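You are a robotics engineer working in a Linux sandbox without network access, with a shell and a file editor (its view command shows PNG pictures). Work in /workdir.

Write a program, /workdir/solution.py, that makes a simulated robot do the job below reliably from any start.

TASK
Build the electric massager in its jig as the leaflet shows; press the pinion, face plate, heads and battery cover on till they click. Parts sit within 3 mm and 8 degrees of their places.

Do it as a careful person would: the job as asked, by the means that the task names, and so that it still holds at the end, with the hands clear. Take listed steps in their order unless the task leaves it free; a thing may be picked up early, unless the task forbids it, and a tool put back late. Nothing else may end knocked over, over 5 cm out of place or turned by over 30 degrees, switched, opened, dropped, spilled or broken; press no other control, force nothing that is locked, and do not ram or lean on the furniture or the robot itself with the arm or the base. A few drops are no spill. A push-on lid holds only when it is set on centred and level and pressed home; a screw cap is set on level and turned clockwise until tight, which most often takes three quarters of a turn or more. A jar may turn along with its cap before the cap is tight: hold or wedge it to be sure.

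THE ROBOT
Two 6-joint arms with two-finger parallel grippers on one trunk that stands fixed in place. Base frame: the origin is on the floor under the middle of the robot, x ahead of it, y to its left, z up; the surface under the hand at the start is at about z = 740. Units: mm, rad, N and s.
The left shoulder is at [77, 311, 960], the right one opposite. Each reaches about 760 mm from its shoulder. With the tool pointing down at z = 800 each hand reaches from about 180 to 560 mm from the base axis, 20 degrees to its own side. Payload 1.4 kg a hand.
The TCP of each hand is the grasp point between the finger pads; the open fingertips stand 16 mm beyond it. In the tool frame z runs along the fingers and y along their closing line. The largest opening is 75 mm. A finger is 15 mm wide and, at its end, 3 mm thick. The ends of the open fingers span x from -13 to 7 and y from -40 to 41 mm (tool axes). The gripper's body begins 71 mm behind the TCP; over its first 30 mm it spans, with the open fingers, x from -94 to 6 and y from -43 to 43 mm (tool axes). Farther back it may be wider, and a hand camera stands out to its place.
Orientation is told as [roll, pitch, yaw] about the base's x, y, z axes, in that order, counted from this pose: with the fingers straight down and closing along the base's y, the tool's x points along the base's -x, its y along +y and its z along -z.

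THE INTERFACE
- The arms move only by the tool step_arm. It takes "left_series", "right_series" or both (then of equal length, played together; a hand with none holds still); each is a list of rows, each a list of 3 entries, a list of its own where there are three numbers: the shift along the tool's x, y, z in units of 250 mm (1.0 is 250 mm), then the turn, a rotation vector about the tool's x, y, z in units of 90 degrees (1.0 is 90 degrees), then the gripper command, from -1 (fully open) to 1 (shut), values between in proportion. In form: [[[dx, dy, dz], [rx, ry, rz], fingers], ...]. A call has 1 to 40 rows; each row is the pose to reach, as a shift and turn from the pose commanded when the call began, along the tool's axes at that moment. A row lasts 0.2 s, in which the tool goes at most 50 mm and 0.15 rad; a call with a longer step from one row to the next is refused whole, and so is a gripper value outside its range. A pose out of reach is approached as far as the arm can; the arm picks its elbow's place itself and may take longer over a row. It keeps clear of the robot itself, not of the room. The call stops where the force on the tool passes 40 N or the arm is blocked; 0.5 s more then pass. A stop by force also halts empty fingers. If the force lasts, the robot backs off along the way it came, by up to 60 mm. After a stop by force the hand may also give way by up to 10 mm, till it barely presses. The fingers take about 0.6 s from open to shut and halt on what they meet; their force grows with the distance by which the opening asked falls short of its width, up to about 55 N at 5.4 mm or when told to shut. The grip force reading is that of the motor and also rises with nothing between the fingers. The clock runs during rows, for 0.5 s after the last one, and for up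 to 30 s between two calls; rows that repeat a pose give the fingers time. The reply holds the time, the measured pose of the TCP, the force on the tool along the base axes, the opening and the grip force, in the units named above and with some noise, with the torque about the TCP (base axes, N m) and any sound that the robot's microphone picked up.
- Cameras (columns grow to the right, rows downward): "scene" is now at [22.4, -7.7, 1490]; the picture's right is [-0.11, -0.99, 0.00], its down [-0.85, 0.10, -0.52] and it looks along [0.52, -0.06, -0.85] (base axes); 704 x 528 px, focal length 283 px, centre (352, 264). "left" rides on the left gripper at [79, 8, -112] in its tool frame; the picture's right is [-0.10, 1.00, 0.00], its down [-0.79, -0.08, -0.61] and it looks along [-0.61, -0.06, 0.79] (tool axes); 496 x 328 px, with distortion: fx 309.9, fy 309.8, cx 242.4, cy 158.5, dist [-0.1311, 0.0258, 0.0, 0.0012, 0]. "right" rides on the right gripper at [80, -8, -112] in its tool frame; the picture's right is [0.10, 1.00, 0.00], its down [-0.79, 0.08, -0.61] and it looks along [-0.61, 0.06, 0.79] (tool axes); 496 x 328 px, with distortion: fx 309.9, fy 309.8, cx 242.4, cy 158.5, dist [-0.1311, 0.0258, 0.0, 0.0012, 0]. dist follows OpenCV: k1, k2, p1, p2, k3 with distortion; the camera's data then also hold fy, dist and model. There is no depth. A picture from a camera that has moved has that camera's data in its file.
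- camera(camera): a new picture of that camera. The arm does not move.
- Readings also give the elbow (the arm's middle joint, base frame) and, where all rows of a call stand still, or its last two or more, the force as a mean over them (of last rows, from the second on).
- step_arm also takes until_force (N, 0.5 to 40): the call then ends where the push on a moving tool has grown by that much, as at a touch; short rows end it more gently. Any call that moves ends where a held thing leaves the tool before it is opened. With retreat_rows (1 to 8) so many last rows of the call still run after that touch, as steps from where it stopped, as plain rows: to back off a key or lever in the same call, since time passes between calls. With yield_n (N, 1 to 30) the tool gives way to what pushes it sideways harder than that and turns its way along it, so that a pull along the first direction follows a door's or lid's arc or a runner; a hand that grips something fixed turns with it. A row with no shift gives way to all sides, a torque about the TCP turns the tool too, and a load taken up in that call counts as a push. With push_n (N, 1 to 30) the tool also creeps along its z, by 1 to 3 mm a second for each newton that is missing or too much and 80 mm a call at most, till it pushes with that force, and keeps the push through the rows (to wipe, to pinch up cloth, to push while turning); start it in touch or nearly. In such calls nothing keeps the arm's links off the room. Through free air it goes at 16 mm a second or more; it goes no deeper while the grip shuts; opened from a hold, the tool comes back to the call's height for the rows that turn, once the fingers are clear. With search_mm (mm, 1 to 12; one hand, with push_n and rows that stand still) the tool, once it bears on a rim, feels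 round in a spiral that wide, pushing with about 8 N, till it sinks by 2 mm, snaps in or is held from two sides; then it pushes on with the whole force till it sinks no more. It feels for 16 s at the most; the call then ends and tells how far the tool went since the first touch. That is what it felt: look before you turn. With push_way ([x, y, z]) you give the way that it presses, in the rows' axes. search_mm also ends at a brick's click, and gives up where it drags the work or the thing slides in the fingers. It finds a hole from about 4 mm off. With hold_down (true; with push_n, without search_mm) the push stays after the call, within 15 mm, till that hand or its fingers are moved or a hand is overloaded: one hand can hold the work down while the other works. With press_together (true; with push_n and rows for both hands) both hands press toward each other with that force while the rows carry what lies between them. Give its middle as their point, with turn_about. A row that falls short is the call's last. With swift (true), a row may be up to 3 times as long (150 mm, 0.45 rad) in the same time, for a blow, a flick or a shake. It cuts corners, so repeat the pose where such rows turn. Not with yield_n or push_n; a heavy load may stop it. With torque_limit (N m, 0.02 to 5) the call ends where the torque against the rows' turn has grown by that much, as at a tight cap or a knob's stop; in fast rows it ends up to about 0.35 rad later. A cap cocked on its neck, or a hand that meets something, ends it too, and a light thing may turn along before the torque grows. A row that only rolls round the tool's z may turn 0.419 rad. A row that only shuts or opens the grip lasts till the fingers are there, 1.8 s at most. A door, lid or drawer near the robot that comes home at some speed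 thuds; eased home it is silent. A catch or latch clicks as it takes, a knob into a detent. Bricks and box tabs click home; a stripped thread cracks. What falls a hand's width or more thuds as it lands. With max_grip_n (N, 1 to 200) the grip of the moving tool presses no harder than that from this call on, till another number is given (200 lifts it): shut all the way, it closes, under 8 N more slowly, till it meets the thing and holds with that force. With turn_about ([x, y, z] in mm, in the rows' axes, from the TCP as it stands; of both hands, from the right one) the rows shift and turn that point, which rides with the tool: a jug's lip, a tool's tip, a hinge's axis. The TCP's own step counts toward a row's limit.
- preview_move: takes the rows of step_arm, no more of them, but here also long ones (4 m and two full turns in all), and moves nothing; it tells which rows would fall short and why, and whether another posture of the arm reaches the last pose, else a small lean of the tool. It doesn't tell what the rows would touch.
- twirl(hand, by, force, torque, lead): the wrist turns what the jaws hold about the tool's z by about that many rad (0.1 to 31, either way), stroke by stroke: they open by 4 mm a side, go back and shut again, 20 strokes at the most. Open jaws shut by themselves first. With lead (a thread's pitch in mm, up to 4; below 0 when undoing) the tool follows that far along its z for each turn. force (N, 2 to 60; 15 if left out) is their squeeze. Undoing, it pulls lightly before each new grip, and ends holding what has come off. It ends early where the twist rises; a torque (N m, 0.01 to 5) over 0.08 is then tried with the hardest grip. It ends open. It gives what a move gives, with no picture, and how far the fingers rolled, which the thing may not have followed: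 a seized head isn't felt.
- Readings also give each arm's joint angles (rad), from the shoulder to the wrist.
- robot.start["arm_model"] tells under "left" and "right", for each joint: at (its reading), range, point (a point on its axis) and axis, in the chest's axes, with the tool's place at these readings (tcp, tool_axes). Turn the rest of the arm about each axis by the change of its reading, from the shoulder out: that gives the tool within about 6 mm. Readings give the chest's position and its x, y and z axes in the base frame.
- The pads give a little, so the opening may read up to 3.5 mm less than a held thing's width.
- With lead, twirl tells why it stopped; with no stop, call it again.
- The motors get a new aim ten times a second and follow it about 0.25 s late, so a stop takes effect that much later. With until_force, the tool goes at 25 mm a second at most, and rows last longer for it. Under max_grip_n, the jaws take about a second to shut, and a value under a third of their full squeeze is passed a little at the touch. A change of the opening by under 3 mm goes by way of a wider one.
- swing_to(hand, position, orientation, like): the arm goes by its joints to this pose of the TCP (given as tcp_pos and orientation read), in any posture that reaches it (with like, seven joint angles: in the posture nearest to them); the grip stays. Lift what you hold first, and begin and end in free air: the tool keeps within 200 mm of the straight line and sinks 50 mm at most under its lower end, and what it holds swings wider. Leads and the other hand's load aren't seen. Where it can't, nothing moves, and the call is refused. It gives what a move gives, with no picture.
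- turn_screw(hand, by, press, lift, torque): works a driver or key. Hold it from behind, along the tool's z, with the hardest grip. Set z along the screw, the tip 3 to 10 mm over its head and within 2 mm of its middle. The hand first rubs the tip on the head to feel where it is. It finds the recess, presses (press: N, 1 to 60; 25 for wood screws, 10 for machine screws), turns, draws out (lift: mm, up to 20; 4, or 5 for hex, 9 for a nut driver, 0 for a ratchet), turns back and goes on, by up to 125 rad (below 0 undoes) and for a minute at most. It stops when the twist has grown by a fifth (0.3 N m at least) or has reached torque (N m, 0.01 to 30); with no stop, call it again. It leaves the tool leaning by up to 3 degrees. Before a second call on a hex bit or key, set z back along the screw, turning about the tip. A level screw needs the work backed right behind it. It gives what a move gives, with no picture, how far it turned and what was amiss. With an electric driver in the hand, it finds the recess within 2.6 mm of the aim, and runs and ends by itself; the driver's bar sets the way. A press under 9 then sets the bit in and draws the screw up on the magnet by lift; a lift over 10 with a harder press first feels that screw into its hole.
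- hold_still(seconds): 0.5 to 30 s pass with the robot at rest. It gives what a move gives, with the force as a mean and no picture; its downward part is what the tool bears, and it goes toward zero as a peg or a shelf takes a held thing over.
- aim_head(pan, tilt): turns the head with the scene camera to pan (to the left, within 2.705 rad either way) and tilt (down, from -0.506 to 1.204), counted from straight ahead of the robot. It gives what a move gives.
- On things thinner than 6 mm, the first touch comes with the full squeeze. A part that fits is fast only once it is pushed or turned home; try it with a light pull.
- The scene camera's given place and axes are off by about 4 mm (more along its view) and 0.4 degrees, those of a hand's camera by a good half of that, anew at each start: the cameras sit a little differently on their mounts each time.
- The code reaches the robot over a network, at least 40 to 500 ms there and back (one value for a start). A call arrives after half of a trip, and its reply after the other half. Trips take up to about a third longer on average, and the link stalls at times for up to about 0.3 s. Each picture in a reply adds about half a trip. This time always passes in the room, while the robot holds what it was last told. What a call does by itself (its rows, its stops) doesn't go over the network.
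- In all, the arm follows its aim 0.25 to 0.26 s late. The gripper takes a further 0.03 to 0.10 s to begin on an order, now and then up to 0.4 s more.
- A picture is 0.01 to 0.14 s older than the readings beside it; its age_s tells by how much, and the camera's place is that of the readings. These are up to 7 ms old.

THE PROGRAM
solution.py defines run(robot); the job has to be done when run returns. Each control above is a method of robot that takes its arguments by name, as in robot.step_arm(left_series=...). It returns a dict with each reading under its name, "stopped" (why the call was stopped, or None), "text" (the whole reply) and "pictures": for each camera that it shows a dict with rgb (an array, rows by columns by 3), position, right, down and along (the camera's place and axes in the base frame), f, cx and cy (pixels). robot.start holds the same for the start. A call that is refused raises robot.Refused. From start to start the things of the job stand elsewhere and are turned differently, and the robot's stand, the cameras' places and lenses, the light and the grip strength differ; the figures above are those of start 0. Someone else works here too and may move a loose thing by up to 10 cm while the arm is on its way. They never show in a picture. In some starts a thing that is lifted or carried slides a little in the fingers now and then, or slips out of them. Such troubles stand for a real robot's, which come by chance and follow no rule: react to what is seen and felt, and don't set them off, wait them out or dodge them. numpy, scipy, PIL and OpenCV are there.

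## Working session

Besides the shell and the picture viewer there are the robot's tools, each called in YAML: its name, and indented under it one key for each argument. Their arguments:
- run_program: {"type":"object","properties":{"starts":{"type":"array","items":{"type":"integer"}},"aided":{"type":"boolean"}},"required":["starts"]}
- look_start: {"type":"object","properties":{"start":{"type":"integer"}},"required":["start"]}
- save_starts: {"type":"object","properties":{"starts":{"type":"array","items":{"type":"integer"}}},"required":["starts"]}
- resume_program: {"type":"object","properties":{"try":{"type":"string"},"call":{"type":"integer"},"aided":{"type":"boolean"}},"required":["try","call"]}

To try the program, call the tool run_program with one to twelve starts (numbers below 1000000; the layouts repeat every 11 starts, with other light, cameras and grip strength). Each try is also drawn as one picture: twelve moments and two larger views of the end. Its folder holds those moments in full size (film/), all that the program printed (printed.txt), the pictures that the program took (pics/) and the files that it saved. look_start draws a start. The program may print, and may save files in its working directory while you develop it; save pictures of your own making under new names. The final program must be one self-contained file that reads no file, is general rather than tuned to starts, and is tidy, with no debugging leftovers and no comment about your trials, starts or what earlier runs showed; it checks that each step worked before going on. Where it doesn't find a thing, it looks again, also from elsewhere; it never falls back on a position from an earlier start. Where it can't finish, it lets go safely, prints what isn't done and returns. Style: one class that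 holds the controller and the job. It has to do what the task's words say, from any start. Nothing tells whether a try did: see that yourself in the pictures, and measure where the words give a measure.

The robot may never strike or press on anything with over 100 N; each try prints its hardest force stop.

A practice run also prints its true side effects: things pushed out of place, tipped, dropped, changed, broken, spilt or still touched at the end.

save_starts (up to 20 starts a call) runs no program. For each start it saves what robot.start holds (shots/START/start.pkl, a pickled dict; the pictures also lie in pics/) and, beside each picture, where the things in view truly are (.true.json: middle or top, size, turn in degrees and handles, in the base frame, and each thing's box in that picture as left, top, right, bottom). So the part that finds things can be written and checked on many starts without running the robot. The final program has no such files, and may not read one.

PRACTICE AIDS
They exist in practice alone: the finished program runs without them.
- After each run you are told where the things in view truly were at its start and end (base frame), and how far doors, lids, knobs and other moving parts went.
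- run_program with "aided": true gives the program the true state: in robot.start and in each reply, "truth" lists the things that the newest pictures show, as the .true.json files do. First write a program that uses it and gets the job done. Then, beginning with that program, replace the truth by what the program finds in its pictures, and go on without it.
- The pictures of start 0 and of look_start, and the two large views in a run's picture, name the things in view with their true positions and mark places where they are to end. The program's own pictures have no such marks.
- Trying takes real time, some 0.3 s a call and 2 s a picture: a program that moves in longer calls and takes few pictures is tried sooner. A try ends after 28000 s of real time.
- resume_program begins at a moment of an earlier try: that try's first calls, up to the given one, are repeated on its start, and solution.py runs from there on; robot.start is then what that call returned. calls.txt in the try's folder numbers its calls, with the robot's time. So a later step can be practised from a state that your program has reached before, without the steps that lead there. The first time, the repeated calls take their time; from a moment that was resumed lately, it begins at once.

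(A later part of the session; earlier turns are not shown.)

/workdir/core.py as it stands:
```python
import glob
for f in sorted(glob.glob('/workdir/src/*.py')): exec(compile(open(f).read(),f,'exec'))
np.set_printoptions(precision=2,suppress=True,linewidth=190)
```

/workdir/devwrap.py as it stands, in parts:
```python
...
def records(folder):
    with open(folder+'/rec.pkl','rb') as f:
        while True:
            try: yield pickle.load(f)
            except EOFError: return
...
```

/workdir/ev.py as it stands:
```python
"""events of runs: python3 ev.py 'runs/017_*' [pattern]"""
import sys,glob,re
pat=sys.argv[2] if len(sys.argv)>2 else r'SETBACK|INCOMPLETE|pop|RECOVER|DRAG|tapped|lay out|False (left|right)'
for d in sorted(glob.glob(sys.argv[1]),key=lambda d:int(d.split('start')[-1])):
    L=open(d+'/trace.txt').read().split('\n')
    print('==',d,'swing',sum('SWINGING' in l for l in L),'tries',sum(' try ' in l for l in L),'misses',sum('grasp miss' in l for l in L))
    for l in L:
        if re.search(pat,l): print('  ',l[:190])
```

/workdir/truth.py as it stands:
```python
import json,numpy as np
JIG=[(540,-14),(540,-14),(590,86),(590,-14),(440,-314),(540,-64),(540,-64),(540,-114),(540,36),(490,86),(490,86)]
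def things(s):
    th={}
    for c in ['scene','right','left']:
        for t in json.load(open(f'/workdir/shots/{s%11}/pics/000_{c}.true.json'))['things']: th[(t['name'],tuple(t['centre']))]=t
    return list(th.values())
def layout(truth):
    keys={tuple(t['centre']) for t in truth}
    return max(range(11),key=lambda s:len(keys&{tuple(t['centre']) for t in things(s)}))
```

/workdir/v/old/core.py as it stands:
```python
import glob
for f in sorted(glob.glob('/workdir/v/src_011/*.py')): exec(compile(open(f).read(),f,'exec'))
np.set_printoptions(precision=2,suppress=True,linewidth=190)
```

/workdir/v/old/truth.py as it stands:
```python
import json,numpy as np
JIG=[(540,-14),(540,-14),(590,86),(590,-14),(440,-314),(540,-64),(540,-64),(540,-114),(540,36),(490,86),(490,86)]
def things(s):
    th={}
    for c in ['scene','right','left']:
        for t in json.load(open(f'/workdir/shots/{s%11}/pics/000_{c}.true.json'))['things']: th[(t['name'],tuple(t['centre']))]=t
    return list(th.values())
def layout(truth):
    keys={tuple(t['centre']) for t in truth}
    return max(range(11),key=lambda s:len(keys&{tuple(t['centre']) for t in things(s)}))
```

run_program:
  starts: [55,56,57,58,59,60,61,62,63,64,65]

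```text
start 55: the program ran to its end; ended at 915 s after 395 calls; force stops 0; side effects: none; picture: runs/023_start55/film.png
truly, at the start (base frame, mm): small motor middle [628.0, 167.0, 760.0], turned -177.0 degrees; nylon gear middle [495.0, 313.0, 753.0], turned 103.0 degrees; nylon gear middle [556.0, 179.0, 753.0], turned 162.0 degrees; nylon gear middle [383.0, 51.0, 753.0], turned 90.0 degrees; nylon gear middle [503.0, 389.0, 753.0], turned -75.0 degrees; battery pack middle [462.0, 242.0, 749.0], turned 163.0 degrees; switch module middle [430.0, 409.0, 749.0], turned 44.0 degrees; brass pinion middle [632.0, 309.0, 746.0], turned -24.0 degrees; face plate middle [581.0, -172.0, 749.0], turned -36.0 degrees; massage head middle [330.0, -326.0, 752.0], turned 51.0 degrees; massage head middle [354.0, -263.0, 752.0], turned 100.0 degrees; massage head middle [602.0, -304.0, 752.0], turned -68.0 degrees; battery cover middle [413.0, -169.0, 751.0], turned -2.0 degrees; massager housing middle [540.0, -14.0, 775.0], turned -90.0 degrees
truly, at the end (base frame, mm): battery pack middle [540.0, -51.0, 787.0], turned 90.0 degrees; switch module middle [539.0, -75.0, 787.0], turned -91.0 degrees; face plate middle [541.0, 14.0, 806.0], turned -1.0 degrees; massage head middle [559.0, 32.0, 818.0], turned 108.0 degrees; massage head middle [522.0, -3.0, 819.0], turned 151.0 degrees; massage head middle [558.0, -4.0, 818.0], turned 90.0 degrees; massage head middle [523.0, 33.0, 818.0], turned -18.0 degrees; battery cover middle [540.0, -63.0, 789.0], turned 90.0 degrees
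The massager is built.
calls 395 real 1218 cpu 62

start 56: the program ran to its end; ended at 726 s after 329 calls; force stops 0; side effects: none; picture: runs/023_start56/film.png
truly, at the start (base frame, mm): small motor middle [406.0, -184.0, 760.0], turned 175.0 degrees; nylon gear middle [456.0, -37.0, 753.0], turned -66.0 degrees; nylon gear middle [701.0, 357.0, 753.0], turned -75.0 degrees; nylon gear middle [560.0, -174.0, 753.0], turned -28.0 degrees; nylon gear middle [554.0, 330.0, 753.0], turned -123.0 degrees; battery pack middle [619.0, 259.0, 749.0], turned 28.0 degrees; switch module middle [455.0, 57.0, 749.0], turned 99.0 degrees; brass pinion middle [648.0, -20.0, 746.0], turned -29.0 degrees; face plate middle [687.0, -244.0, 749.0], turned 80.0 degrees; massage head middle [435.0, -111.0, 752.0], turned -164.0 degrees; massage head middle [398.0, 38.0, 752.0], turned 78.0 degrees; massage head middle [499.0, -127.0, 752.0], turned -148.0 degrees; massage head middle [469.0, -239.0, 752.0], turned -167.0 degrees; battery cover middle [503.0, -360.0, 751.0], turned -51.0 degrees; massager housing middle [540.0, -14.0, 775.0], turned -90.0 degrees
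truly, at the end (base frame, mm): battery pack middle [539.0, -51.0, 787.0], turned 90.0 degrees; switch module middle [540.0, -74.0, 787.0], turned 89.0 degrees; face plate middle [540.0, 15.0, 806.0], turned 89.0 degrees; massage head middle [559.0, 33.0, 818.0], turned -115.0 degrees; massage head middle [559.0, -3.0, 818.0], turned 58.0 degrees; massage head middle [523.0, 33.0, 818.0], turned 122.0 degrees; massage head middle [522.0, -3.0, 818.0], turned -177.0 degrees; battery cover middle [540.0, -62.0, 789.0], turned 90.0 degrees
The massager is built.
calls 329 real 1038 cpu 63

start 57: the program ran to its end; ended at 867 s after 391 calls; force stops 0; side effects: none; picture: runs/023_start57/film.png
truly, at the start (base frame, mm): small motor middle [524.0, 222.0, 760.0], turned -76.0 degrees; nylon gear middle [736.0, 376.0, 753.0], turned 104.0 degrees; nylon gear middle [587.0, 309.0, 753.0], turned 170.0 degrees; nylon gear middle [385.0, 62.0, 753.0], turned -16.0 degrees; nylon gear middle [441.0, 270.0, 753.0], turned -8.0 degrees; battery pack middle [509.0, -53.0, 749.0], turned -65.0 degrees; switch module middle [650.0, 485.0, 749.0], turned 12.0 degrees; brass pinion middle [699.0, 185.0, 746.0], turned -21.0 degrees; face plate middle [650.0, -95.0, 749.0], turned 134.0 degrees; massage head middle [382.0, -15.0, 752.0], turned -8.0 degrees; massage head middle [546.0, -152.0, 752.0], turned 136.0 degrees; massage head middle [479.0, -120.0, 752.0], turned 33.0 degrees; massage head middle [464.0, 4.0, 752.0], turned 166.0 degrees; battery cover middle [496.0, -286.0, 751.0], turned 23.0 degrees
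truly, at the end (base frame, mm): battery pack middle [590.0, 47.0, 787.0], turned -90.0 degrees; switch module middle [591.0, 24.0, 787.0], turned 90.0 degrees; face plate middle [590.0, 113.0, 806.0], turned -90.0 degrees; massage head middle [608.0, 131.0, 818.0], turned -26.0 degrees; massage head middle [572.0, 95.0, 818.0], turned 138.0 degrees; massage head middle [572.0, 131.0, 818.0], turned 65.0 degrees; massage head middle [608.0, 95.0, 818.0], turned -152.0 degrees; battery cover middle [590.0, 36.0, 789.0], turned 90.0 degrees
The massager is built.
calls 391 real 1241 cpu 70

start 58: the program ran to its end; ended at 939 s after 382 calls; force stops 0; side effects: none; picture: runs/023_start58/film.png
truly, at the start (base frame, mm): small motor middle [393.0, 194.0, 760.0], turned -154.0 degrees; nylon gear middle [637.0, 159.0, 753.0], turned -103.0 degrees; nylon gear middle [626.0, 246.0, 753.0], turned 131.0 degrees; nylon gear middle [476.0, 73.0, 753.0], turned 165.0 degrees; nylon gear middle [469.0, 14.0, 753.0], turned 57.0 degrees; battery pack middle [449.0, 195.0, 749.0], turned 27.0 degrees; switch module middle [703.0, 248.0, 749.0], turned -164.0 degrees; brass pinion middle [653.0, 412.0, 746.0], turned 161.0 degrees; face plate middle [770.0, -197.0, 749.0], turned 94.0 degrees; massage head middle [475.0, -51.0, 752.0], turned 20.0 degrees; massage head middle [395.0, -30.0, 752.0], turned 123.0 degrees; massage head middle [553.0, -319.0, 752.0], turned -111.0 degrees; massage head middle [499.0, -106.0, 752.0], turned 72.0 degrees; battery cover middle [473.0, -313.0, 751.0], turned -63.0 degrees; massager housing middle [590.0, -14.0, 775.0], turned -90.0 degrees
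truly, at the end (base frame, mm): battery pack middle [590.0, -53.0, 787.0], turned 90.0 degrees; switch module middle [591.0, -76.0, 787.0], turned 90.0 degrees; face plate middle [590.0, 13.0, 806.0], turned 90.0 degrees; massage head middle [608.0, 31.0, 818.0], turned 1.0 degrees; massage head middle [572.0, 31.0, 818.0], turned -167.0 degrees; massage head middle [572.0, -5.0, 818.0], turned -112.0 degrees; massage head middle [608.0, -5.0, 818.0], turned 44.0 degrees; battery cover middle [590.0, -64.0, 789.0], turned -90.0 degrees
The massager is built.
calls 382 real 1292 cpu 96

start 59: the program ran to its end; ended at 757 s after 343 calls; force stops 0; side effects: none; picture: runs/023_start59/film.png
truly, at the start (base frame, mm): small motor middle [661.0, 34.0, 760.0], turned 110.0 degrees; nylon gear middle [526.0, -151.0, 753.0], turned 8.0 degrees; nylon gear middle [539.0, 29.0, 753.0], turned 129.0 degrees; nylon gear middle [301.0, -253.0, 753.0], turned 154.0 degrees; nylon gear middle [451.0, 124.0, 753.0], turned -122.0 degrees; battery pack middle [353.0, -26.0, 749.0], turned -113.0 degrees; switch module middle [678.0, -50.0, 749.0], turned -155.0 degrees; brass pinion middle [354.0, -242.0, 746.0], turned -124.0 degrees; face plate middle [520.0, -546.0, 749.0], turned 175.0 degrees; massage head middle [440.0, -162.0, 752.0], turned -147.0 degrees; massage head middle [383.0, -194.0, 752.0], turned -61.0 degrees; massage head middle [584.0, -346.0, 752.0], turned -75.0 degrees; massage head middle [360.0, -631.0, 752.0], turned -20.0 degrees; battery cover middle [546.0, -659.0, 751.0], turned 122.0 degrees; massager housing middle [440.0, -314.0, 775.0], turned -90.0 degrees
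truly, at the end (base frame, mm): small motor middle [440.0, -285.0, 776.0], turned -29.0 degrees; nylon gear middle [458.0, -267.0, 800.0], turned 38.0 degrees; nylon gear middle [423.0, -302.0, 800.0], turned 139.0 degrees; nylon gear middle [423.0, -267.0, 800.0], turned 148.0 degrees; battery pack middle [440.0, -351.0, 787.0], turned -90.0 degrees; switch module middle [440.0, -374.0, 787.0], turned -90.0 degrees; brass pinion middle [440.0, -285.0, 793.0], turned -22.0 degrees; face plate middle [440.0, -285.0, 806.0], turned 179.0 degrees; massage head middle [423.0, -302.0, 818.0], turned -78.0 degrees; massage head middle [423.0, -267.0, 818.0], turned -152.0 degrees; massage head middle [458.0, -267.0, 818.0], turned -75.0 degrees; massage head middle [458.0, -302.0, 818.0], turned -20.0 degrees; battery cover middle [440.0, -362.0, 789.0], turned -90.0 degrees; massager housing middle [440.0, -313.0, 775.0], turned -90.0 degrees; scrap tray middle [410.0, 635.0, 760.0], turned -90.0 degrees
The massager is built.
calls 343 real 1105 cpu 68

start 60: the program ran to its end; ended at 909 s after 373 calls; force stops 0; side effects: none; picture: runs/023_start60/film.png
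truly, at the start (base frame, mm): small motor middle [339.0, 237.0, 760.0], turned 174.0 degrees; nylon gear middle [582.0, 188.0, 753.0], turned -72.0 degrees; nylon gear middle [403.0, 51.0, 753.0], turned 41.0 degrees; nylon gear middle [562.0, 115.0, 753.0], turned 101.0 degrees; nylon gear middle [635.0, 249.0, 753.0], turned -180.0 degrees; battery pack middle [410.0, 197.0, 749.0], turned -165.0 degrees; switch module middle [563.0, 391.0, 749.0], turned 147.0 degrees; brass pinion middle [529.0, 293.0, 746.0], turned -64.0 degrees; face plate middle [381.0, -118.0, 749.0], turned 149.0 degrees; massage head middle [428.0, -398.0, 752.0], turned 9.0 degrees; massage head middle [580.0, -362.0, 752.0], turned -9.0 degrees; massage head middle [463.0, -295.0, 752.0], turned 98.0 degrees; massage head middle [462.0, 60.0, 752.0], turned -50.0 degrees; battery cover middle [394.0, -273.0, 751.0], turned -102.0 degrees; massager housing middle [540.0, -64.0, 775.0], turned -90.0 degrees
truly, at the end (base frame, mm): switch module middle [541.0, -124.0, 787.0], turned -91.0 degrees; face plate middle [541.0, -35.0, 806.0], turned 179.0 degrees; massage head middle [523.0, -17.0, 818.0], turned -1.0 degrees; massage head middle [523.0, -53.0, 818.0], turned -9.0 degrees; massage head middle [559.0, -53.0, 818.0], turned 98.0 degrees; massage head middle [559.0, -17.0, 818.0], turned -10.0 degrees; battery cover middle [540.0, -112.0, 789.0], turned -90.0 degrees
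The massager is built.
calls 373 real 1229 cpu 80

start 61: the program ran to its end; ended at 808 s after 340 calls; force stops 0; side effects: none; picture: runs/023_start61/film.png
truly, at the start (base frame, mm): small motor middle [570.0, 105.0, 760.0], turned -58.0 degrees; nylon gear middle [673.0, 39.0, 753.0], turned 91.0 degrees; nylon gear middle [593.0, 249.0, 753.0], turned 11.0 degrees; nylon gear middle [505.0, 370.0, 753.0], turned -166.0 degrees; nylon gear middle [431.0, 111.0, 753.0], turned -163.0 degrees; battery pack middle [635.0, -26.0, 749.0], turned -60.0 degrees; switch module middle [460.0, 180.0, 749.0], turned -151.0 degrees; brass pinion middle [672.0, 178.0, 746.0], turned 81.0 degrees; face plate middle [362.0, -289.0, 749.0], turned 102.0 degrees; massage head middle [461.0, 13.0, 752.0], turned 169.0 degrees; massage head middle [442.0, -87.0, 752.0], turned 102.0 degrees; massage head middle [647.0, -110.0, 752.0], turned 104.0 degrees; massage head middle [549.0, -227.0, 752.0], turned -70.0 degrees; battery cover middle [380.0, -398.0, 751.0], turned -156.0 degrees; massager housing middle [540.0, -64.0, 775.0], turned -90.0 degrees
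truly, at the end (base frame, mm): nylon gear middle [523.0, -53.0, 800.0], turned 80.0 degrees; nylon gear middle [559.0, -53.0, 800.0], turned 0.0 degrees; nylon gear middle [523.0, -17.0, 800.0], turned -176.0 degrees; battery pack middle [541.0, -101.0, 787.0], turned 89.0 degrees; face plate middle [541.0, -35.0, 806.0], turned 180.0 degrees; massage head middle [559.0, -53.0, 818.0], turned 109.0 degrees; massage head middle [559.0, -17.0, 818.0], turned 92.0 degrees; massage head middle [523.0, -53.0, 818.0], turned 123.0 degrees; massage head middle [523.0, -17.0, 818.0], turned -100.0 degrees; battery cover middle [540.0, -112.0, 789.0], turned -90.0 degrees
The massager is built.
calls 340 real 1106 cpu 65

start 62: the program ran to its end; ended at 765 s after 291 calls; force stops 0; side effects: none; picture: runs/023_start62/film.png
truly, at the start (base frame, mm): small motor middle [381.0, 58.0, 760.0], turned -34.0 degrees; nylon gear middle [598.0, 112.0, 753.0], turned 113.0 degrees; nylon gear middle [474.0, 88.0, 753.0], turned -77.0 degrees; nylon gear middle [476.0, 305.0, 753.0], turned 115.0 degrees; nylon gear middle [410.0, 116.0, 753.0], turned -48.0 degrees; battery pack middle [406.0, -38.0, 749.0], turned 118.0 degrees; switch module middle [503.0, 1.0, 749.0], turned -116.0 degrees; brass pinion middle [595.0, -2.0, 746.0], turned -50.0 degrees; face plate middle [422.0, -191.0, 749.0], turned 88.0 degrees; massage head middle [563.0, -239.0, 752.0], turned -51.0 degrees; massage head middle [527.0, -532.0, 752.0], turned -117.0 degrees; massage head middle [589.0, -339.0, 752.0], turned 64.0 degrees; massage head middle [523.0, -375.0, 752.0], turned -10.0 degrees; battery cover middle [371.0, -494.0, 751.0], turned -96.0 degrees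; massager housing middle [540.0, -114.0, 775.0], turned -90.0 degrees
truly, at the end (base frame, mm): nylon gear middle [523.0, -68.0, 800.0], turned 132.0 degrees; nylon gear middle [558.0, -104.0, 800.0], turned -86.0 degrees; nylon gear middle [523.0, -104.0, 800.0], turned 123.0 degrees; nylon gear middle [558.0, -68.0, 800.0], turned -58.0 degrees; brass pinion middle [540.0, -86.0, 793.0], turned -67.0 degrees; face plate middle [540.0, -86.0, 806.0], turned 89.0 degrees; massage head middle [558.0, -68.0, 818.0], turned -51.0 degrees; massage head middle [523.0, -68.0, 818.0], turned -127.0 degrees; massage head middle [558.0, -104.0, 818.0], turned 64.0 degrees; massage head middle [523.0, -104.0, 818.0], turned 70.0 degrees; battery cover middle [540.0, -163.0, 789.0], turned 90.0 degrees
The massager is built.
calls 291 real 1115 cpu 53

start 63: the program ran to its end; ended at 762 s after 370 calls; force stops 0; side effects: none; picture: runs/023_start63/film.png
truly, at the start (base frame, mm): small motor middle [339.0, 141.0, 760.0], turned 173.0 degrees; nylon gear middle [367.0, 283.0, 753.0], turned 111.0 degrees; nylon gear middle [459.0, 206.0, 753.0], turned -37.0 degrees; nylon gear middle [454.0, 116.0, 753.0], turned -1.0 degrees; nylon gear middle [652.0, 97.0, 753.0], turned 83.0 degrees; switch module middle [540.0, 232.0, 749.0], turned 44.0 degrees; brass pinion middle [453.0, -60.0, 746.0], turned 170.0 degrees; face plate middle [601.0, -199.0, 749.0], turned -102.0 degrees; massage head middle [672.0, -72.0, 752.0], turned 72.0 degrees; massage head middle [408.0, -307.0, 752.0], turned -95.0 degrees; massage head middle [632.0, -3.0, 752.0], turned -174.0 degrees; massage head middle [393.0, 136.0, 752.0], turned -121.0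 degrees; battery cover middle [384.0, -140.0, 751.0], turned -135.0 degrees; massager housing middle [540.0, 36.0, 775.0], turned -90.0 degrees
truly, at the end (base frame, mm): battery pack middle [540.0, -1.0, 787.0], turned -91.0 degrees; face plate middle [541.0, 65.0, 806.0], turned -90.0 degrees; massage head middle [523.0, 47.0, 818.0], turned 93.0 degrees; massage head middle [559.0, 47.0, 818.0], turned -36.0 degrees; massage head middle [523.0, 83.0, 818.0], turned 156.0 degrees; massage head middle [559.0, 83.0, 818.0], turned -70.0 degrees; battery cover middle [540.0, -12.0, 789.0], turned -90.0 degrees
The massager is built.
calls 370 real 1174 cpu 51

start 64: the program ran to its end; ended at 765 s after 334 calls; force stops 0; side effects: none; picture: runs/023_start64/film.png
truly, at the start (base frame, mm): small motor middle [483.0, 294.0, 760.0], turned 92.0 degrees; nylon gear middle [557.0, 368.0, 753.0], turned 163.0 degrees; nylon gear middle [295.0, 185.0, 753.0], turned -8.0 degrees; nylon gear middle [434.0, 351.0, 753.0], turned 157.0 degrees; nylon gear middle [352.0, 270.0, 753.0], turned 120.0 degrees; battery pack middle [287.0, 116.0, 749.0], turned -1.0 degrees; switch module middle [302.0, 428.0, 749.0], turned -28.0 degrees; brass pinion middle [408.0, 198.0, 746.0], turned -176.0 degrees; face plate middle [551.0, -83.0, 749.0], turned 174.0 degrees; massage head middle [360.0, 124.0, 752.0], turned 118.0 degrees; massage head middle [324.0, 42.0, 752.0], turned -30.0 degrees; massage head middle [572.0, 148.0, 752.0], turned 173.0 degrees; massage head middle [562.0, -183.0, 752.0], turned 162.0 degrees; battery cover middle [569.0, -296.0, 751.0], turned -75.0 degrees; massager housing middle [490.0, 86.0, 775.0],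 turned -90.0 degrees
truly, at the end (base frame, mm): battery pack middle [490.0, 49.0, 787.0], turned 89.0 degrees; switch module middle [489.0, 25.0, 787.0], turned -90.0 degrees; face plate middle [491.0, 114.0, 806.0], turned 179.0 degrees; massage head middle [509.0, 132.0, 818.0], turned 108.0 degrees; massage head middle [508.0, 96.0, 818.0], turned -50.0 degrees; massage head middle [473.0, 132.0, 818.0], turned 143.0 degrees; massage head middle [472.0, 97.0, 818.0], turned 162.0 degrees; battery cover middle [490.0, 37.0, 789.0], turned 89.0 degrees; massager housing middle [490.0, 86.0, 775.0], turned -91.0 degrees
The massager is built.
calls 334 real 1113 cpu 61

start 65: the program ran to its end; ended at 882 s after 352 calls; force stops 0; side effects: none; picture: runs/023_start65/film.png
truly, at the start (base frame, mm): small motor middle [303.0, 247.0, 760.0], turned 115.0 degrees; nylon gear middle [584.0, 251.0, 753.0], turned -109.0 degrees; nylon gear middle [334.0, 313.0, 753.0], turned -177.0 degrees; nylon gear middle [523.0, 301.0, 753.0], turned -131.0 degrees; battery pack middle [583.0, 141.0, 749.0], turned 178.0 degrees; switch module middle [404.0, 394.0, 749.0], turned -150.0 degrees; brass pinion middle [579.0, 350.0, 746.0], turned -142.0 degrees; face plate middle [497.0, -78.0, 749.0], turned -175.0 degrees; massage head middle [375.0, 188.0, 752.0], turned -137.0 degrees; massage head middle [396.0, -48.0, 752.0], turned -164.0 degrees; massage head middle [428.0, 205.0, 752.0], turned 114.0 degrees; massage head middle [404.0, -241.0, 752.0], turned -167.0 degrees; battery cover middle [474.0, -220.0, 751.0], turned 13.0 degrees; massager housing middle [490.0, 86.0, 775.0], turned -90.0 degrees
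truly, at the end (base frame, mm): battery pack middle [490.0, 48.0, 787.0], turned -90.0 degrees; switch module middle [490.0, 25.0, 787.0], turned -90.0 degrees; face plate middle [490.0, 114.0, 806.0], turned -180.0 degrees; massage head middle [508.0, 95.0, 818.0], turned -167.0 degrees; massage head middle [508.0, 131.0, 818.0], turned -65.0 degrees; massage head middle [472.0, 132.0, 818.0], turned 153.0 degrees; massage head middle [472.0, 96.0, 818.0], turned -177.0 degrees; battery cover middle [490.0, 37.0, 789.0], turned 89.0 degrees; massager housing middle [490.0, 85.0, 775.0], turned -90.0 degrees
The massager is built.
calls 352 real 1254 cpu 55
```

```bash
cd /workdir && python3 ev.py 'runs/023_*' 'SETBACK|INCOMPLETE|pop|RECOVER|DRAG|DROP|FALLEN|eased|thud' | cut -c1-150; python3 an22.py pinion 'runs/023_*'
```

```text
== runs/023_start55 swing 5 tries 15 misses 32
    81 t211 INCOMPLETE stopped in row 12 (left hand): the held thing left the tool; the commanded pose is now the measured one 0.00  | stopped in row 
    81 t211 SETBACK the pinion slipped out 
    81 t211 RECOVER pinion 0.00 10.1 [628.4 223.0 880.5] 
   336 t781 SETBACK the battery isn't where it was 
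   345 t803 SETBACK the battery isn't where it was 
== runs/023_start56 swing 8 tries 14 misses 22
== runs/023_start57 swing 5 tries 14 misses 28
   286 t630 SETBACK the switch isn't where it was 
   357 t791 HEARD pop 
== runs/023_start58 swing 2 tries 14 misses 20
   140 t375 SETBACK the gear isn't where it was 
   194 t488 DRAG right [-98.8 -15.1 0.00] 55.0 0.98 
== runs/023_start59 swing 4 tries 17 misses 24
== runs/023_start60 swing 1 tries 16 misses 21
   110 t318 SETBACK the pinion isn't where it was 
== runs/023_start61 swing 2 tries 14 misses 24
== runs/023_start62 swing 2 tries 15 misses 18
== runs/023_start63 swing 12 tries 20 misses 23
    14 t34 INCOMPLETE stopped in row 16 (left hand): the arm was blocked; the commanded pose is now the measured one 50.5  | stops so far: 1 / stopped
   351 t725 eased [-0.97 0.56 4.8] [1.4 -0.10 5.1] 
   360 t740 eased [1.9 1.6 3.2] [-2.0 -1.7 5.7] 
== runs/023_start64 swing 4 tries 16 misses 19
   106 t268 SETBACK the gear isn't where it was 
   323 t740 eased [1.6 -0.77 6.1] [-2.1 -1.0 4.9] 
== runs/023_start65 swing 14 tries 17 misses 23
   107 t291 SETBACK the gear isn't where it was 
   334 t840 eased [0.09 -0.90 5.7] [1.3 0.80 8.5] 
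   342 t857 eased [1.7 -2.3 5.8] [0.00 -1.3 6.6] 
023_start57      l L44 r651 n3 z -1.6 out -1.3 side  0.8 dz  2.8 gap  9.9  [0.14 -0.73 2.5]
023_start62      l L35 r613 n2 z -1.4 out -1.5 side  0.6 dz -1.7 gap  9.9  [1.1 -1.2 4.6]
023_start61      l L35 r620 n2 z -1.2 out  0.3 side -1.1 dz -2.3 gap 10.8  [0.75 -0.75 2.9]
023_start64      l L25 r364 n1 z -1.2 out  1.3 side -0.0 dz -1.3 gap 10.0  [0.73 -0.58 1.7]
023_start63      l L30 r532 n2 z -0.4 out -0.0 side  0.4 dz -0.4 gap 10.8  [1.2 0.07 1.8]
023_start60      l L35 r527 n2 z  0.1 out  0.8 side -1.2 dz -3.5 gap 10.4  [1.5 -1.1 7.5]
023_start65      l L25 r521 n2 z  0.1 out  0.0 side  0.1 dz -0.5 gap 10.0  [0.38 -0.86 7.4]
023_start58      l L35 r603 n2 z  0.3 out -0.1 side  1.3 dz -0.6 gap 10.7  [0.90 -0.80 2.9]
023_start59      r L25 r301 n1 z  0.4 out -0.4 side -0.7 dz  0.7 gap 10.2  [-0.04 0.49 0.57]
023_start55      l L35 r623 n3 z  0.4 out -0.1 side  0.5 dz  0.6 gap 10.5  [1.5 -1.4 7.3]
023_start55      l L25 r579 n3 z  0.6 out  0.7 side -0.8 dz -0.6 gap 10.1 SLIP 
023_start56      r L40 r651 n3 z  1.8 out  1.6 side -1.6 dz -1.0 gap  9.9  [0.31 1.0 5.9]
```

View /workdir/runs/023_start62/film.png

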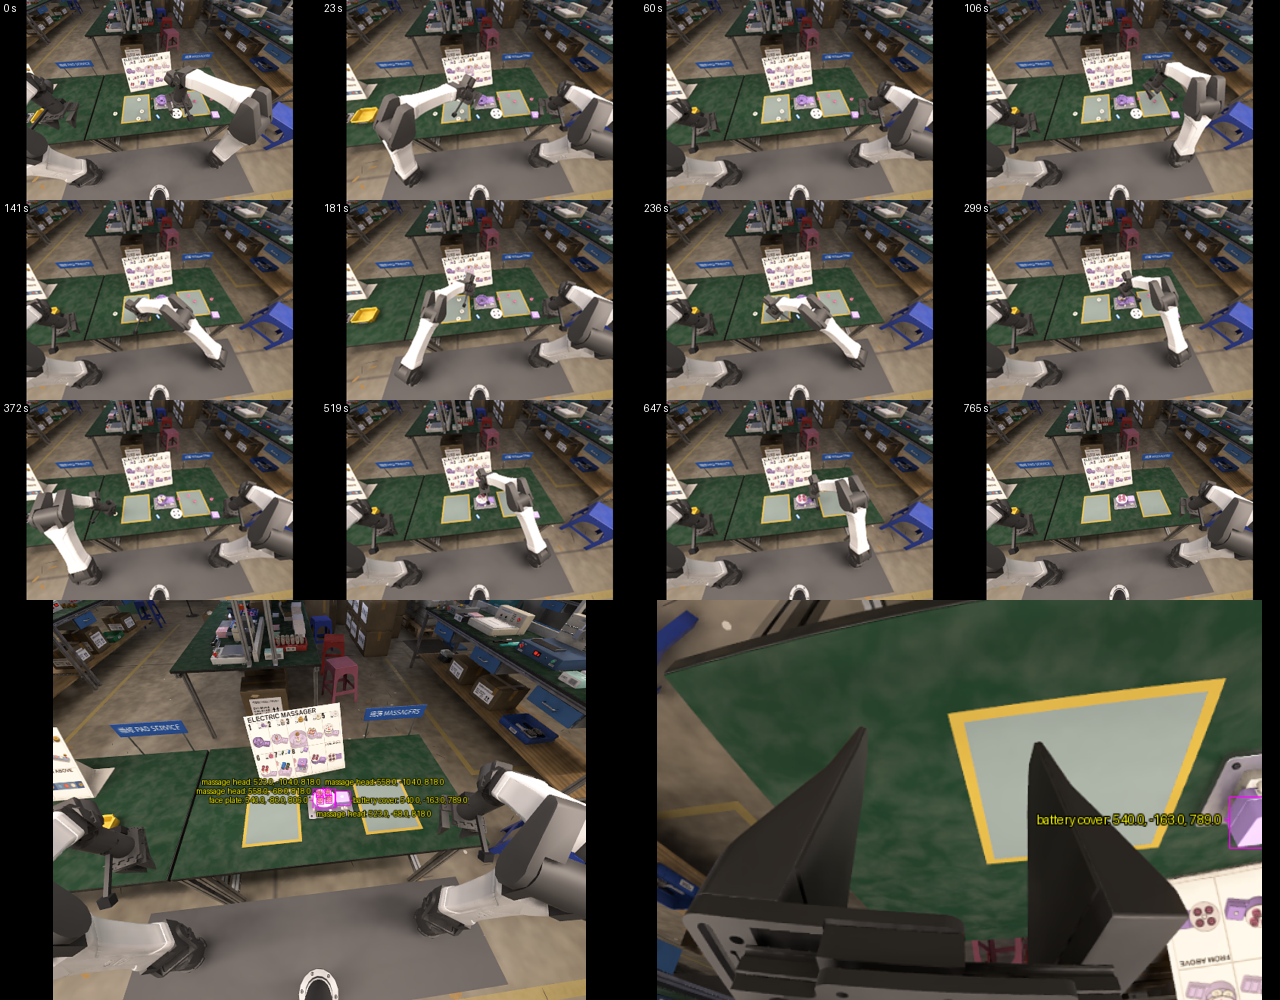

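```bash
cd /workdir && python3 - <<'EOF'
from devwrap import *
R=list(records('runs/023_start63'))
for n in (12,14):
    name,kw,r=R[n]
    print(n,name,{k:np.round(v,2).tolist() for k,v in r.items() if k.startswith('left') and not isinstance(v,str)}, r['right_tcp_pos'])
    print('   ',[l for l in r['text'].split('\n') if not re.match(r'(left|right)_[a-z_ ]+:|time_s|chest|head pan',l)])
    rows=np.array([x[0]+x[1] for x in kw['left_series']]);print(len(rows),np.round(np.linalg.norm(np.diff(rows[:,:3],axis=0),axis=1)*250).tolist(),np.round(np.linalg.norm(np.diff(rows[:,3:],axis=0),axis=1)*1.57,2).tolist())
EOF
awk '$1>=335 && $1<=372' runs/023_start57/trace.txt | cut -c1-160; grep -c "was blocked" runs/02[0-3]_*/trace.txt | grep -v ":0"
```

```text
12 step_arm {'left_tcp_pos': [508.9, 109.8, 872.3], 'left_orientation': [-0.32, -0.09, -0.38], 'left_contact_force': [3.6, -0.5, -0.9], 'left_moment': [0.02, 0.02, 0.03], 'left_finger_gap': 50.5, 'left_grasp_force': 0.1, 'left_joint angles': [0.3, 1.22, 0.0, 0.36, 1.49, 1.24, -0.08], 'left_elbow': [315.8, 220.9, 1050.9], "left joints allow a turn about the tool's z of": [1.92, -2.09]} [275.3, -449.9, 909.9]
    ["left joints allow a turn about the tool's z of: [1.92, -2.094]"]
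19 [3.0, 4.0, 6.0, 8.0, 9.0, 9.0, 9.0, 9.0, 9.0, 10.0, 12.0, 10.0, 10.0, 8.0, 7.0, 5.0, 2.0, 1.0] [0.02, 0.04, 0.06, 0.07, 0.08, 0.08, 0.08, 0.08, 0.08, 0.08, 0.09, 0.08, 0.08, 0.06, 0.05, 0.03, 0.02, 0.0]
14 step_arm {'left_tcp_pos': [459.1, 242.7, 937.0], 'left_orientation': [-0.12, -0.56, -1.09], 'left_contact_force': [-4.1, 0.1, -1.5], 'left_moment': [0.0, -0.02, -0.03], 'left_finger_gap': 50.5, 'left_grasp_force': 0.0, 'left_joint angles': [0.01, 0.43, 0.0, 1.48, 1.06, 1.02, -1.08], 'left_elbow': [190.9, 298.8, 1199.9], "left joints allow a turn about the tool's z of": [0.87, -3.32]} [275.3, -449.7, 909.7]
    ["left joints allow a turn about the tool's z of: [0.873, -3.316]", 'stops so far: 1', 'stopped in row 16 (left hand): the arm was blocked; the commanded pose is now the measured one']
16 [5.0, 9.0, 12.0, 15.0, 17.0, 16.0, 15.0, 15.0, 14.0, 13.0, 11.0, 8.0, 5.0, 3.0, 1.0] [0.02, 0.03, 0.05, 0.07, 0.08, 0.08, 0.08, 0.08, 0.08, 0.08, 0.07, 0.05, 0.03, 0.02, 0.01]
338 t747 sight battery 0.89 0.33 100 [-0.36 1.3 2.3 -0.07 -0.03 -0.30] 
338 t747 PLAN battery True left 18 [35.0 35.0] 381 [15.0 2.0] 0.80 [387.8 -0.44] [594.4 45.8] [0.00 0.00] 
341 t761 sight battery 0.86 0.33 100 [-1.2 -0.74 -1.0 -0.02 -0.01 0.15] 
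343 t764 sight battery 0.59 0.33 100 [-2.0 -0.86 0.92 -0.04 0.05 0.18] 
343 t764 grasp miss [-2.2 -0.35 1.8 0.21 -0.23 0.13] 
344 t766 gripped 16.8 57.9 
346 t771 held 0.60 0.59 [0.50 -0.01 -0.18 0.03 0.14 -0.05] [0.26 -0.03 -0.12 0.01 0.48 0.10] 
346 t771 align [-2.1 -2.5 14.3 0.10 0.68 0.86] [0.00 0.00 0.00] 
348 t774 held 0.59 0.58 [0.47 0.00 -0.16 -0.02 0.08 0.11] [0.27 -0.07 -0.04 0.11 0.23 -0.07] 
348 t774 align [0.94 3.7 8.5 0.12 -0.45 -0.49] [0.00 0.00 0.00] 
350 t778 held 0.55 0.54 [0.83 -0.02 -0.39 0.03 0.15 0.00] [0.44 -0.08 -0.13 0.05 0.30 0.05] 
350 t778 align [1.1 1.9 6.1 0.35 0.30 0.66] [0.00 0.00 0.00] 
352 t782 held 0.58 0.58 [0.57 -0.02 -0.25 0.01 -0.00 0.01] [0.50 -0.10 -0.16 -0.00 0.35 0.07] 
352 t782 align [0.29 1.4 5.6 0.16 0.28 0.34] [0.00 0.00 0.00] 
352 t782 try [-0.63 0.30 0.00] [0.00 0.00 0.00] 
353 t787 lowered [-0.19 -0.46 1.4] [0.30 -0.80 1.0] 
354 t788 home [0.15 -0.65 0.36] [-0.10 0.50 1.9] 
355 t789 pressed [-0.11 0.39 -0.47] [0.20 0.10 7.8] 4 
355 t789 release 2.3 
357 t791 HEARD pop 
359 t794 rests at [1.5 -0.25 -0.14 0.14 -0.55 0.88] 0.80 
365 t806 HEARD snap 
366 t807 tapped face plate [2.2 0.52 -0.11] [-3.0 1.9 5.3] 3 
369 t812 PLAN battery cover True right 54 [40.0 40.0] 383 [15.0 1.4] 1.6 [494.6 -288.8] [594.4 34.8] [0.00 0.00] 
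372 t825 SWINGING [-0.62 -0.89 1.4 -0.11 0.01 0.07] 
runs/020_start47/trace.txt:2
runs/023_start63/trace.txt:1
```

```bash
cd /workdir && python3 build.py v/final.py && (python3 -m pyflakes v/final.py 2>&1 | head; python3 - <<'EOF'
import ast,re,collections
t=open('/workdir/v/final.py').read();tree=ast.parse(t)
words=collections.Counter(re.findall(r'[A-Za-z_]\w*',t))
print('used once:',[n.name for n in ast.walk(tree) if isinstance(n,(ast.FunctionDef,ast.ClassDef)) and words[n.name]<2],
 [x.id for n in ast.walk(tree) if isinstance(n,ast.Assign) for tg in n.targets for x in ast.walk(tg) if isinstance(x,ast.Name) and words[x.id]<2])
for f in ast.walk(tree):
    if isinstance(f,ast.FunctionDef):
        names=collections.Counter(x.id for x in ast.walk(f) if isinstance(x,ast.Name) and isinstance(x.ctx,ast.Load))
        un=[x.id for x in ast.walk(f) if isinstance(x,ast.Name) and isinstance(x.ctx,ast.Store) and not names[x.id] and x.id!='_']+[a.arg for a in f.args.args if not names[a.arg]]
        if un: print(f.name,un)
print([ (i+1,len(l)) for i,l in enumerate(t.split('\n')) if len(l)>130])
EOF
) ; cat src/a_geometry.py
```

```text
2125 lines; longest 144
python3.13: No module named pyflakes
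used once: ['__init__'] []
best_shifts ['along']
tool ['self']
underside ['self']
slack_aim ['self']
imagined_view ['self']
reach_ease ['self']
grasp_at ['self']
[(730, 139), (733, 136), (887, 144), (1380, 132), (1475, 137), (1699, 135), (1736, 139), (1781, 135), (1890, 136), (1968, 136)]
import contextlib
import functools
import itertools
from types import SimpleNamespace as Record

import cv2
import numpy as np
from scipy.linalg import block_diag
from scipy.spatial import ConvexHull, KDTree
from scipy.spatial.transform import Rotation

# ---------------------------------------------------------------- poses (4x4, mm)

X, Y, Z = np.eye(3)


def turn(vector):
    return cv2.Rodrigues(np.asarray(vector, float))[0]


def rotvec(matrix):
    return Rotation.from_matrix(matrix[:3, :3]).as_rotvec()


def pose(position=(0, 0, 0), rotation=np.eye(3)):
    result = np.eye(4)
    result[:3, :3], result[:3, 3] = rotation, position
    return result


def upright(position, yaw=0.0):
    return pose(position, turn(Z * yaw))


def inverse(frame):
    return pose(-frame[:3, :3].T @ frame[:3, 3], frame[:3, :3].T)


def carry(frame, points):
    return np.asarray(points, float) @ frame[:3, :3].T + frame[:3, 3]


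def nudged(frame, step):
    """The frame shifted by step[:3] and turned about its own origin by step[3:]."""
    return pose(frame[:3, 3] + step[:3], turn(step[3:]) @ frame[:3, :3])


def difference(frame, other):
    """The step that takes other to frame."""
    return np.r_[frame[:3, 3] - other[:3, 3], rotvec(frame[:3, :3] @ other[:3, :3].T)]


def raised(frame, height):
    return pose(Z * height) @ frame


def yaw_of(frame):
    return np.arctan2(frame[1, 0] - frame[0, 1], frame[0, 0] + frame[1, 1])


def wrapped(angle, period=2 * np.pi):
    return (angle + period / 2) % period - period / 2


def turned_like(frame, other, symmetry):
    """The frame turned about its z as near to the other as the symmetry (0 for any turn) allows."""
    twist = yaw_of(inverse(frame) @ other)
    return frame @ upright(0 * Z, twist - wrapped(twist, symmetry) if symmetry else twist)


def spun(frame, angles):
    return np.array([frame @ upright(0 * Z, angle) for angle in angles])


def tilt_of(frames):
    return np.arccos(np.clip(frames[..., 2, 2], -1, 1))


def unit(vectors):
    return vectors / np.maximum(np.linalg.norm(vectors, axis=-1, keepdims=True), 1e-9)


# ---------------------------------------------------------------- solids


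def cylinder(radius, low, high, x=0.0, y=0.0, bore=0.0):
    return Record(planes=np.array([[0, 0, 1, -high], [0, 0, -1, low]], float),
                  radius=radius, bore=bore, centre=np.array([x, y], float),
                  span=np.array([[x - radius, y - radius, low], [x + radius, y + radius, high]], float))


def block(x0, x1, y0, y1, low, high):
    planes = [[1, 0, 0, -x1], [-1, 0, 0, x0], [0, 1, 0, -y1], [0, -1, 0, y0],
              [0, 0, 1, -high], [0, 0, -1, low]]
    return Record(planes=np.array(planes, float), radius=0.0, span=np.array([[x0, y0, low], [x1, y1, high]], float))


def hull(points):
    return Record(planes=np.unique(ConvexHull(points).equations.round(6), axis=0), radius=0.0,
                  span=np.array([np.min(points, 0), np.max(points, 0)]))


def bounds_of(solids):
    corners = np.vstack([solid.span for solid in solids])
    return block(*np.array([corners.min(0), corners.max(0)]).T.ravel())


def round_span(start, way, centre, radius):
    """Where the rays start + t * way enter and leave an endless upright cylinder."""
    offset, flat = start[:, :2] - centre, way[:, :2]
    a = (flat ** 2).sum(1) + 1e-12
    b = (offset * flat).sum(1)
    root = np.sqrt(np.maximum(b * b - a * ((offset ** 2).sum(1) - radius ** 2), 0))
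    return (-b - root) / a, (-b + root) / a


def hidden(points, eye, solids, grow):
    """Which points the solids, grown by that much, hide from the eye."""
    way = eye - points
    result = np.zeros(len(points), bool)
    for solid in solids:
        normals = solid.planes[:, :3].T
        rate = way @ normals + 1e-12
        cross = -(points @ normals + solid.planes[:, 3] - grow) / rate
        enter = np.where(rate < 0, cross, 0).max(1).clip(0)
        leave = np.where(rate > 0, cross, 1).min(1).clip(max=1)
        if solid.radius:
            first, last = round_span(points, way, solid.centre, solid.radius + grow)
            enter, leave = np.maximum(enter, first), np.minimum(leave, last)
            if solid.bore:
                first, last = round_span(points, way, solid.centre, solid.bore - grow)
                leave = np.where((first <= enter) & (last >= leave), enter, leave)
        result |= leave > enter + 1e-6
    return result


def clearance(points, solids):
    """About how far each point is from the nearest solid; below zero inside."""
    result = np.full(points.shape[:-1], np.inf)
    for solid in solids:
        gap = (points @ solid.planes[:, :3].T + solid.planes[:, 3]).max(-1)
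        if solid.radius:
            out = np.linalg.norm(points[..., :2] - solid.centre, axis=-1)
            gap = np.maximum(gap, out - solid.radius)
            if solid.bore:
                gap = np.maximum(gap, solid.bore - out)
        result = np.minimum(result, gap)
    return result


# ---------------------------------------------------------------- edges
# An edge sample is a row: point (3), direction along the edge (3), direction across it
# towards its outer side (3), and tone: 1 if the inner side is the brighter, -1 if it is
# the darker, 0 if either may be.


def samples(points, along, out, tone):
    points = np.asarray(points, float)
    return np.hstack([points, np.broadcast_to(along, points.shape),
                      np.broadcast_to(out, points.shape), np.full((len(points), 1), tone)])


def ring(radius, z, x=0.0, y=0.0, tone=0, spacing=2.0):
    count = max(12, int(2 * np.pi * radius / spacing) // 4 * 4)
    angle = (np.arange(count) + 0.5) * 2 * np.pi / count
    out = np.c_[np.cos(angle), np.sin(angle), 0 * angle]
    return samples(out * radius + [x, y, z], np.cross(Z, out), out, tone)


def line(start, end, out, tone=0, spacing=2.0):
    start, end = np.array(start, float), np.array(end, float)
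    count = max(1, round(np.linalg.norm(end - start) / spacing))
    share = (np.arange(count)[:, None] + 0.5) / count
    return samples(start + share * (end - start), unit(end - start), out, tone)


def rectangle(x0, x1, y0, y1, z, corner, tone=0, spacing=2.0):
    return np.vstack(
        [line((x, y0 + corner, z), (x, y1 - corner, z), out, tone, spacing) for x, out in ((x0, -X), (x1, X))]
        + [line((x0 + corner, y, z), (x1 - corner, y, z), out, tone, spacing) for y, out in ((y0, -Y), (y1, Y))])


def flanks(eye, radius, low, high, x=0.0, y=0.0, tone=0, spacing=1.5):
    """The two outlines of an upright cylinder as seen from the eye."""
    to_eye = np.array([eye[0] - x, eye[1] - y])
    spread = np.arccos(min(1.0, radius / max(np.linalg.norm(to_eye), 1e-6)))
    result = []
    for angle in np.arctan2(to_eye[1], to_eye[0]) + np.array([-spread, spread]):
        out = np.array([np.cos(angle), np.sin(angle), 0])
        foot = out * radius + [x, y, 0]
        result.append(line(foot + Z * low, foot + Z * high, out, tone, spacing))
    return np.vstack(result)


# ---------------------------------------------------------------- pictures


def make_view(picture):
    """A picture with its lens and its camera's frame (x right, y down, z along the view)."""
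    axes = np.array([picture["right"], picture["down"], picture["along"]]).T
    rgb = np.asarray(picture["rgb"], np.float32)
    return Record(rgb=rgb, smooth=cv2.GaussianBlur(rgb, (0, 0), 0.7), blockers=[],
                  frame=pose(picture["position"], Rotation.from_matrix(axes).as_matrix()),
                  focal=np.array([picture["f"], picture.get("fy", picture["f"])], float),
                  centre=np.array([picture["cx"], picture["cy"]], float) - 0.5,
                  lens=np.array(picture.get("dist", np.zeros(5)), float))


def brightened(view, scale):
    """The view with its picture scaled, and with more contrast in the dark."""
    rgb = cv2.resize(20 * np.sqrt(view.rgb + 4), None, fx=scale, fy=scale, interpolation=cv2.INTER_AREA)
    return Record(**{**vars(view), "rgb": rgb, "smooth": cv2.GaussianBlur(rgb, (0, 0), 0.7),
                     "focal": view.focal * scale, "centre": (view.centre + 0.5) * scale - 0.5})


def project(view, points):
    """Pixels of points; those behind the camera or far out of its view land far outside."""
    local = (np.asarray(points, float) - view.frame[:3, 3]) @ view.frame[:3, :3]
    depth = np.maximum(local[..., 2], 1e-3)
    x, y = local[..., 0] / depth, local[..., 1] / depth
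    k1, k2, p1, p2, k3 = view.lens
    r2 = np.minimum(x * x + y * y, 2.0)
    scale = 1 + r2 * (k1 + r2 * (k2 + r2 * k3))
    xy = np.clip(x * y, -2, 2)
    bent = np.stack([x * scale + 2 * p1 * xy + p2 * (r2 + 2 * np.minimum(x * x, 2)),
                     y * scale + 2 * p2 * xy + p1 * (r2 + 2 * np.minimum(y * y, 2))], -1)
    return np.clip(bent * view.focal + view.centre, -1e4, 1e4)


def in_picture(view, pixels, margin=0.0):
    size = np.array(view.rgb.shape[1::-1]) - 1
    return ((pixels >= margin) & (pixels <= size - margin)).all(-1)


def colours_at(image, pixels):
    if not pixels.size:
        return np.zeros(pixels.shape[:-1] + image.shape[2:], np.float32)
    flat = pixels.reshape(-1, pixels.shape[-2], 2).astype(np.float32)
    found = cv2.remap(image, flat[..., 0], flat[..., 1], cv2.INTER_LINEAR, borderMode=cv2.BORDER_REPLICATE)
    return found.reshape(pixels.shape[:-1] + image.shape[2:])


def unblocked(view, points):
    """Which points are in the picture and behind none of the view's blockers."""
    free = in_picture(view, project(view, points), 3)
    for frame, solids, grow in view.blockers:
        back = inverse(frame)
        local, eye = carry(back, points), carry(back, view.frame[:3, 3])
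        risk = free & hidden(local, eye, [bounds_of(solids)], grow)
        if risk.any():
            free[risk] = ~hidden(local[risk], eye, solids, grow)
    return free


def visible_edges(view, shape, frame):
    """A shape's edge samples and which of them the view shows."""
    eye = carry(inverse(frame), view.frame[:3, 3])
    edges = shape.edges(eye)
    seen = ~hidden(edges[:, :3], eye, shape.solids, -0.35)
    seen[seen] = unblocked(view, carry(frame, edges[seen, :3]))
    return edges, seen


def shown_share(view, shape, frame):
    """How much of the side that a shape turns to the camera the view shows."""
    edges, seen = visible_edges(view, shape, frame)
    return seen.sum() / (~hidden(edges[:, :3], carry(inverse(frame), view.frame[:3, 3]), shape.solids, -0.35)).sum()


def edges_in_picture(view, edges, frame):
    """Pixel, direction along and outward direction of each edge sample."""
    points = carry(frame, edges[:, :3])
    pixels = project(view, points)
    along = unit(project(view, points + 0.1 * edges[:, 3:6] @ frame[:3, :3].T) - pixels)
    out = project(view, points + 0.1 * edges[:, 6:9] @ frame[:3, :3].T) - pixels
    across = along[:, ::-1] * [1, -1]
    return pixels, along, across * np.where((across * out).sum(1) < 0, -1, 1)[:, None]


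STRIDE = 0.5


def edge_profiles(view, pixels, along, across, tone, reach):
    """How sharply the colour changes across each sample, every STRIDE px within the reach."""
    steps = np.arange(-round(reach / STRIDE) - 1, round(reach / STRIDE) + 2) * STRIDE
    track = pixels[:, None] + steps[None, :, None] * across[:, None]
    colour = sum(colours_at(view.smooth, track + side * along[:, None]) for side in (-1, 0, 1)) / 3
    slope = (colour[:, :-2] - colour[:, 2:]) / (2 * STRIDE)
    strength = np.sqrt((slope ** 2).mean(-1))
    return strength * np.where(slope.mean(-1) * tone[:, None] < 0, 0.15, 1.0)


def nearest_edges(profiles, spread):
    """For each profile the offset (px) of its best edge, near ones preferred, and its weight."""
    middle = (profiles.shape[1] - 1) // 2
    inner = profiles[:, 1:-1]
    peak = (inner >= profiles[:, :-2]) & (inner > profiles[:, 2:])
    offsets = (np.arange(1, profiles.shape[1] - 1) - middle) * STRIDE
    merit = peak * np.sqrt(inner) * np.exp(-0.5 * (offsets / spread) ** 2)
    best = merit.argmax(1)
    rows = np.arange(len(best))
    before, top, after = (profiles[rows, best + k] for k in range(3))
    shift = 0.5 * (before - after) / np.minimum(before - 2 * top + after, -1e-6)
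    weight = (merit[rows, best] > 0) * top ** 2 / (top ** 2 + 36.0)
    return offsets[best] + np.clip(shift, -1, 1) * STRIDE, weight


def edge_rates(view, edges, frame, across):
    """How far each sample moves across its edge (px) for a step of the frame."""
    points = carry(frame, edges[:, :3])
    pixels = project(view, points)
    push = np.stack([((project(view, points + 0.01 * axis) - pixels) * across).sum(1) for axis in np.eye(3)], 1) * 100
    return np.hstack([push, np.cross(points - frame[:3, 3], push)])


def fit(shape, views, frame, prior, trust, spreads=(2.5, 1.8, 1.2, 0.9, 0.7, 0.7)):
    """Moves the frame till the shape's edges lie on those of the views.

    With no shape, each view has its own. trust is the information matrix of the prior frame.
    Gives the frame, the share of the edges that were found, their number and their information.
    """
    shown = []
    for view in views:
        edges, seen = visible_edges(view, shape or view.shape, frame)
        if seen.sum() >= 4:
            shown.append((view, edges[seen]))
    if not shown:
        return Record(frame=frame, match=0.0, count=0, information=np.zeros((6, 6)))
    for spread in spreads:
        rates, offsets, weights = [], [], []
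        for view, edges in shown:
            pixels, along, across = edges_in_picture(view, edges, frame)
            offset, weight = nearest_edges(edge_profiles(view, pixels, along, across, edges[:, 9], 2 * spread + 1), spread)
            rates.append(edge_rates(view, edges, frame, across))
            offsets.append(offset)
            weights.append(weight)
        rates, offsets, weights = np.vstack(rates), np.concatenate(offsets), np.concatenate(weights)
        step, pull = np.zeros(6), trust @ difference(prior, frame)
        for _ in range(4):
            agree = weights / (1 + ((offsets - rates @ step) / (0.7 * spread)) ** 2) ** 2
            information = rates.T @ (rates * agree[:, None])
            step = np.linalg.solve(information + trust, rates.T @ (agree * offsets) + pull)
        frame = nudged(frame, step)
    left = offsets - rates @ step
    return Record(frame=frame, match=float(np.mean(weights * np.exp(-0.5 * (left / 0.7) ** 2))),
                  count=len(left), information=information)


def best_shifts(view, shape, frame, reach, count):
    """The frames, shifted across the view by up to reach px, at which the edges match best."""
    edges, seen = visible_edges(view, shape, frame)
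    if seen.sum() < 4:
        return []
    edges = edges[seen][::max(1, seen.sum() // 250)]
    pixels, along, across = edges_in_picture(view, edges, frame)
    steps = np.arange(-round(reach), round(reach) + 1.0)
    shifts = np.stack(np.meshgrid(steps, steps), -1)
    track = pixels[:, None] + shifts.reshape(1, -1, 2)
    slope = colours_at(view.smooth, track - 0.7 * across[:, None]) - colours_at(view.smooth, track + 0.7 * across[:, None])
    strength = (slope ** 2).mean(-1) * np.where(slope.mean(-1) * edges[:, 9:] < 0, 0.02, 1.0)
    score = np.sqrt(strength / (strength + 300.0)).mean(0).reshape(shifts.shape[:2]).astype(np.float32)
    peaks = score >= cv2.dilate(score, np.ones((3, 3)))
    order = np.argsort(-score[peaks])[:count]
    depth = (carry(frame, edges[:, :3].mean(0)) - view.frame[:3, 3]) @ view.frame[:3, 2]
    return [(float(value), pose(view.frame[:3, :2] @ (shift / view.focal * depth)) @ frame)
            for value, shift in zip(score[peaks][order], shifts[peaks][order])]


def trust_of(*deviations):
    """An information matrix from three deviations in mm and three in degrees."""
    return np.diag(1 / (np.array(deviations, float) * np.repeat([1, np.pi / 180], 3)) ** 2)


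def locate(shape, view, frames, reach, trust, slack=1.0, count=4, bonus=lambda frame: 0.0):
    """The best fit of a shape within reach px of where one of the frames puts it."""
    starts = [(score + bonus(start), start) for frame in frames for score, start in best_shifts(view, shape, frame, reach, 3)]
    starts.sort(key=lambda start: -start[0])
    best = Record(frame=frames[0], match=0.0, count=0)
    for score, start in starts[:count]:
        if score > 0.85 * starts[0][0] or best.match < 0.4:
            if slack > 1:
                start = fit(shape, [view], start, start, trust, (5, 4, 3, 3, 2.5, 2)).frame
            found = fit(shape, [view], start, start, trust)
            found.match += bonus(found.frame)
            best = max(best, found, key=lambda found: found.match)
    return best
```

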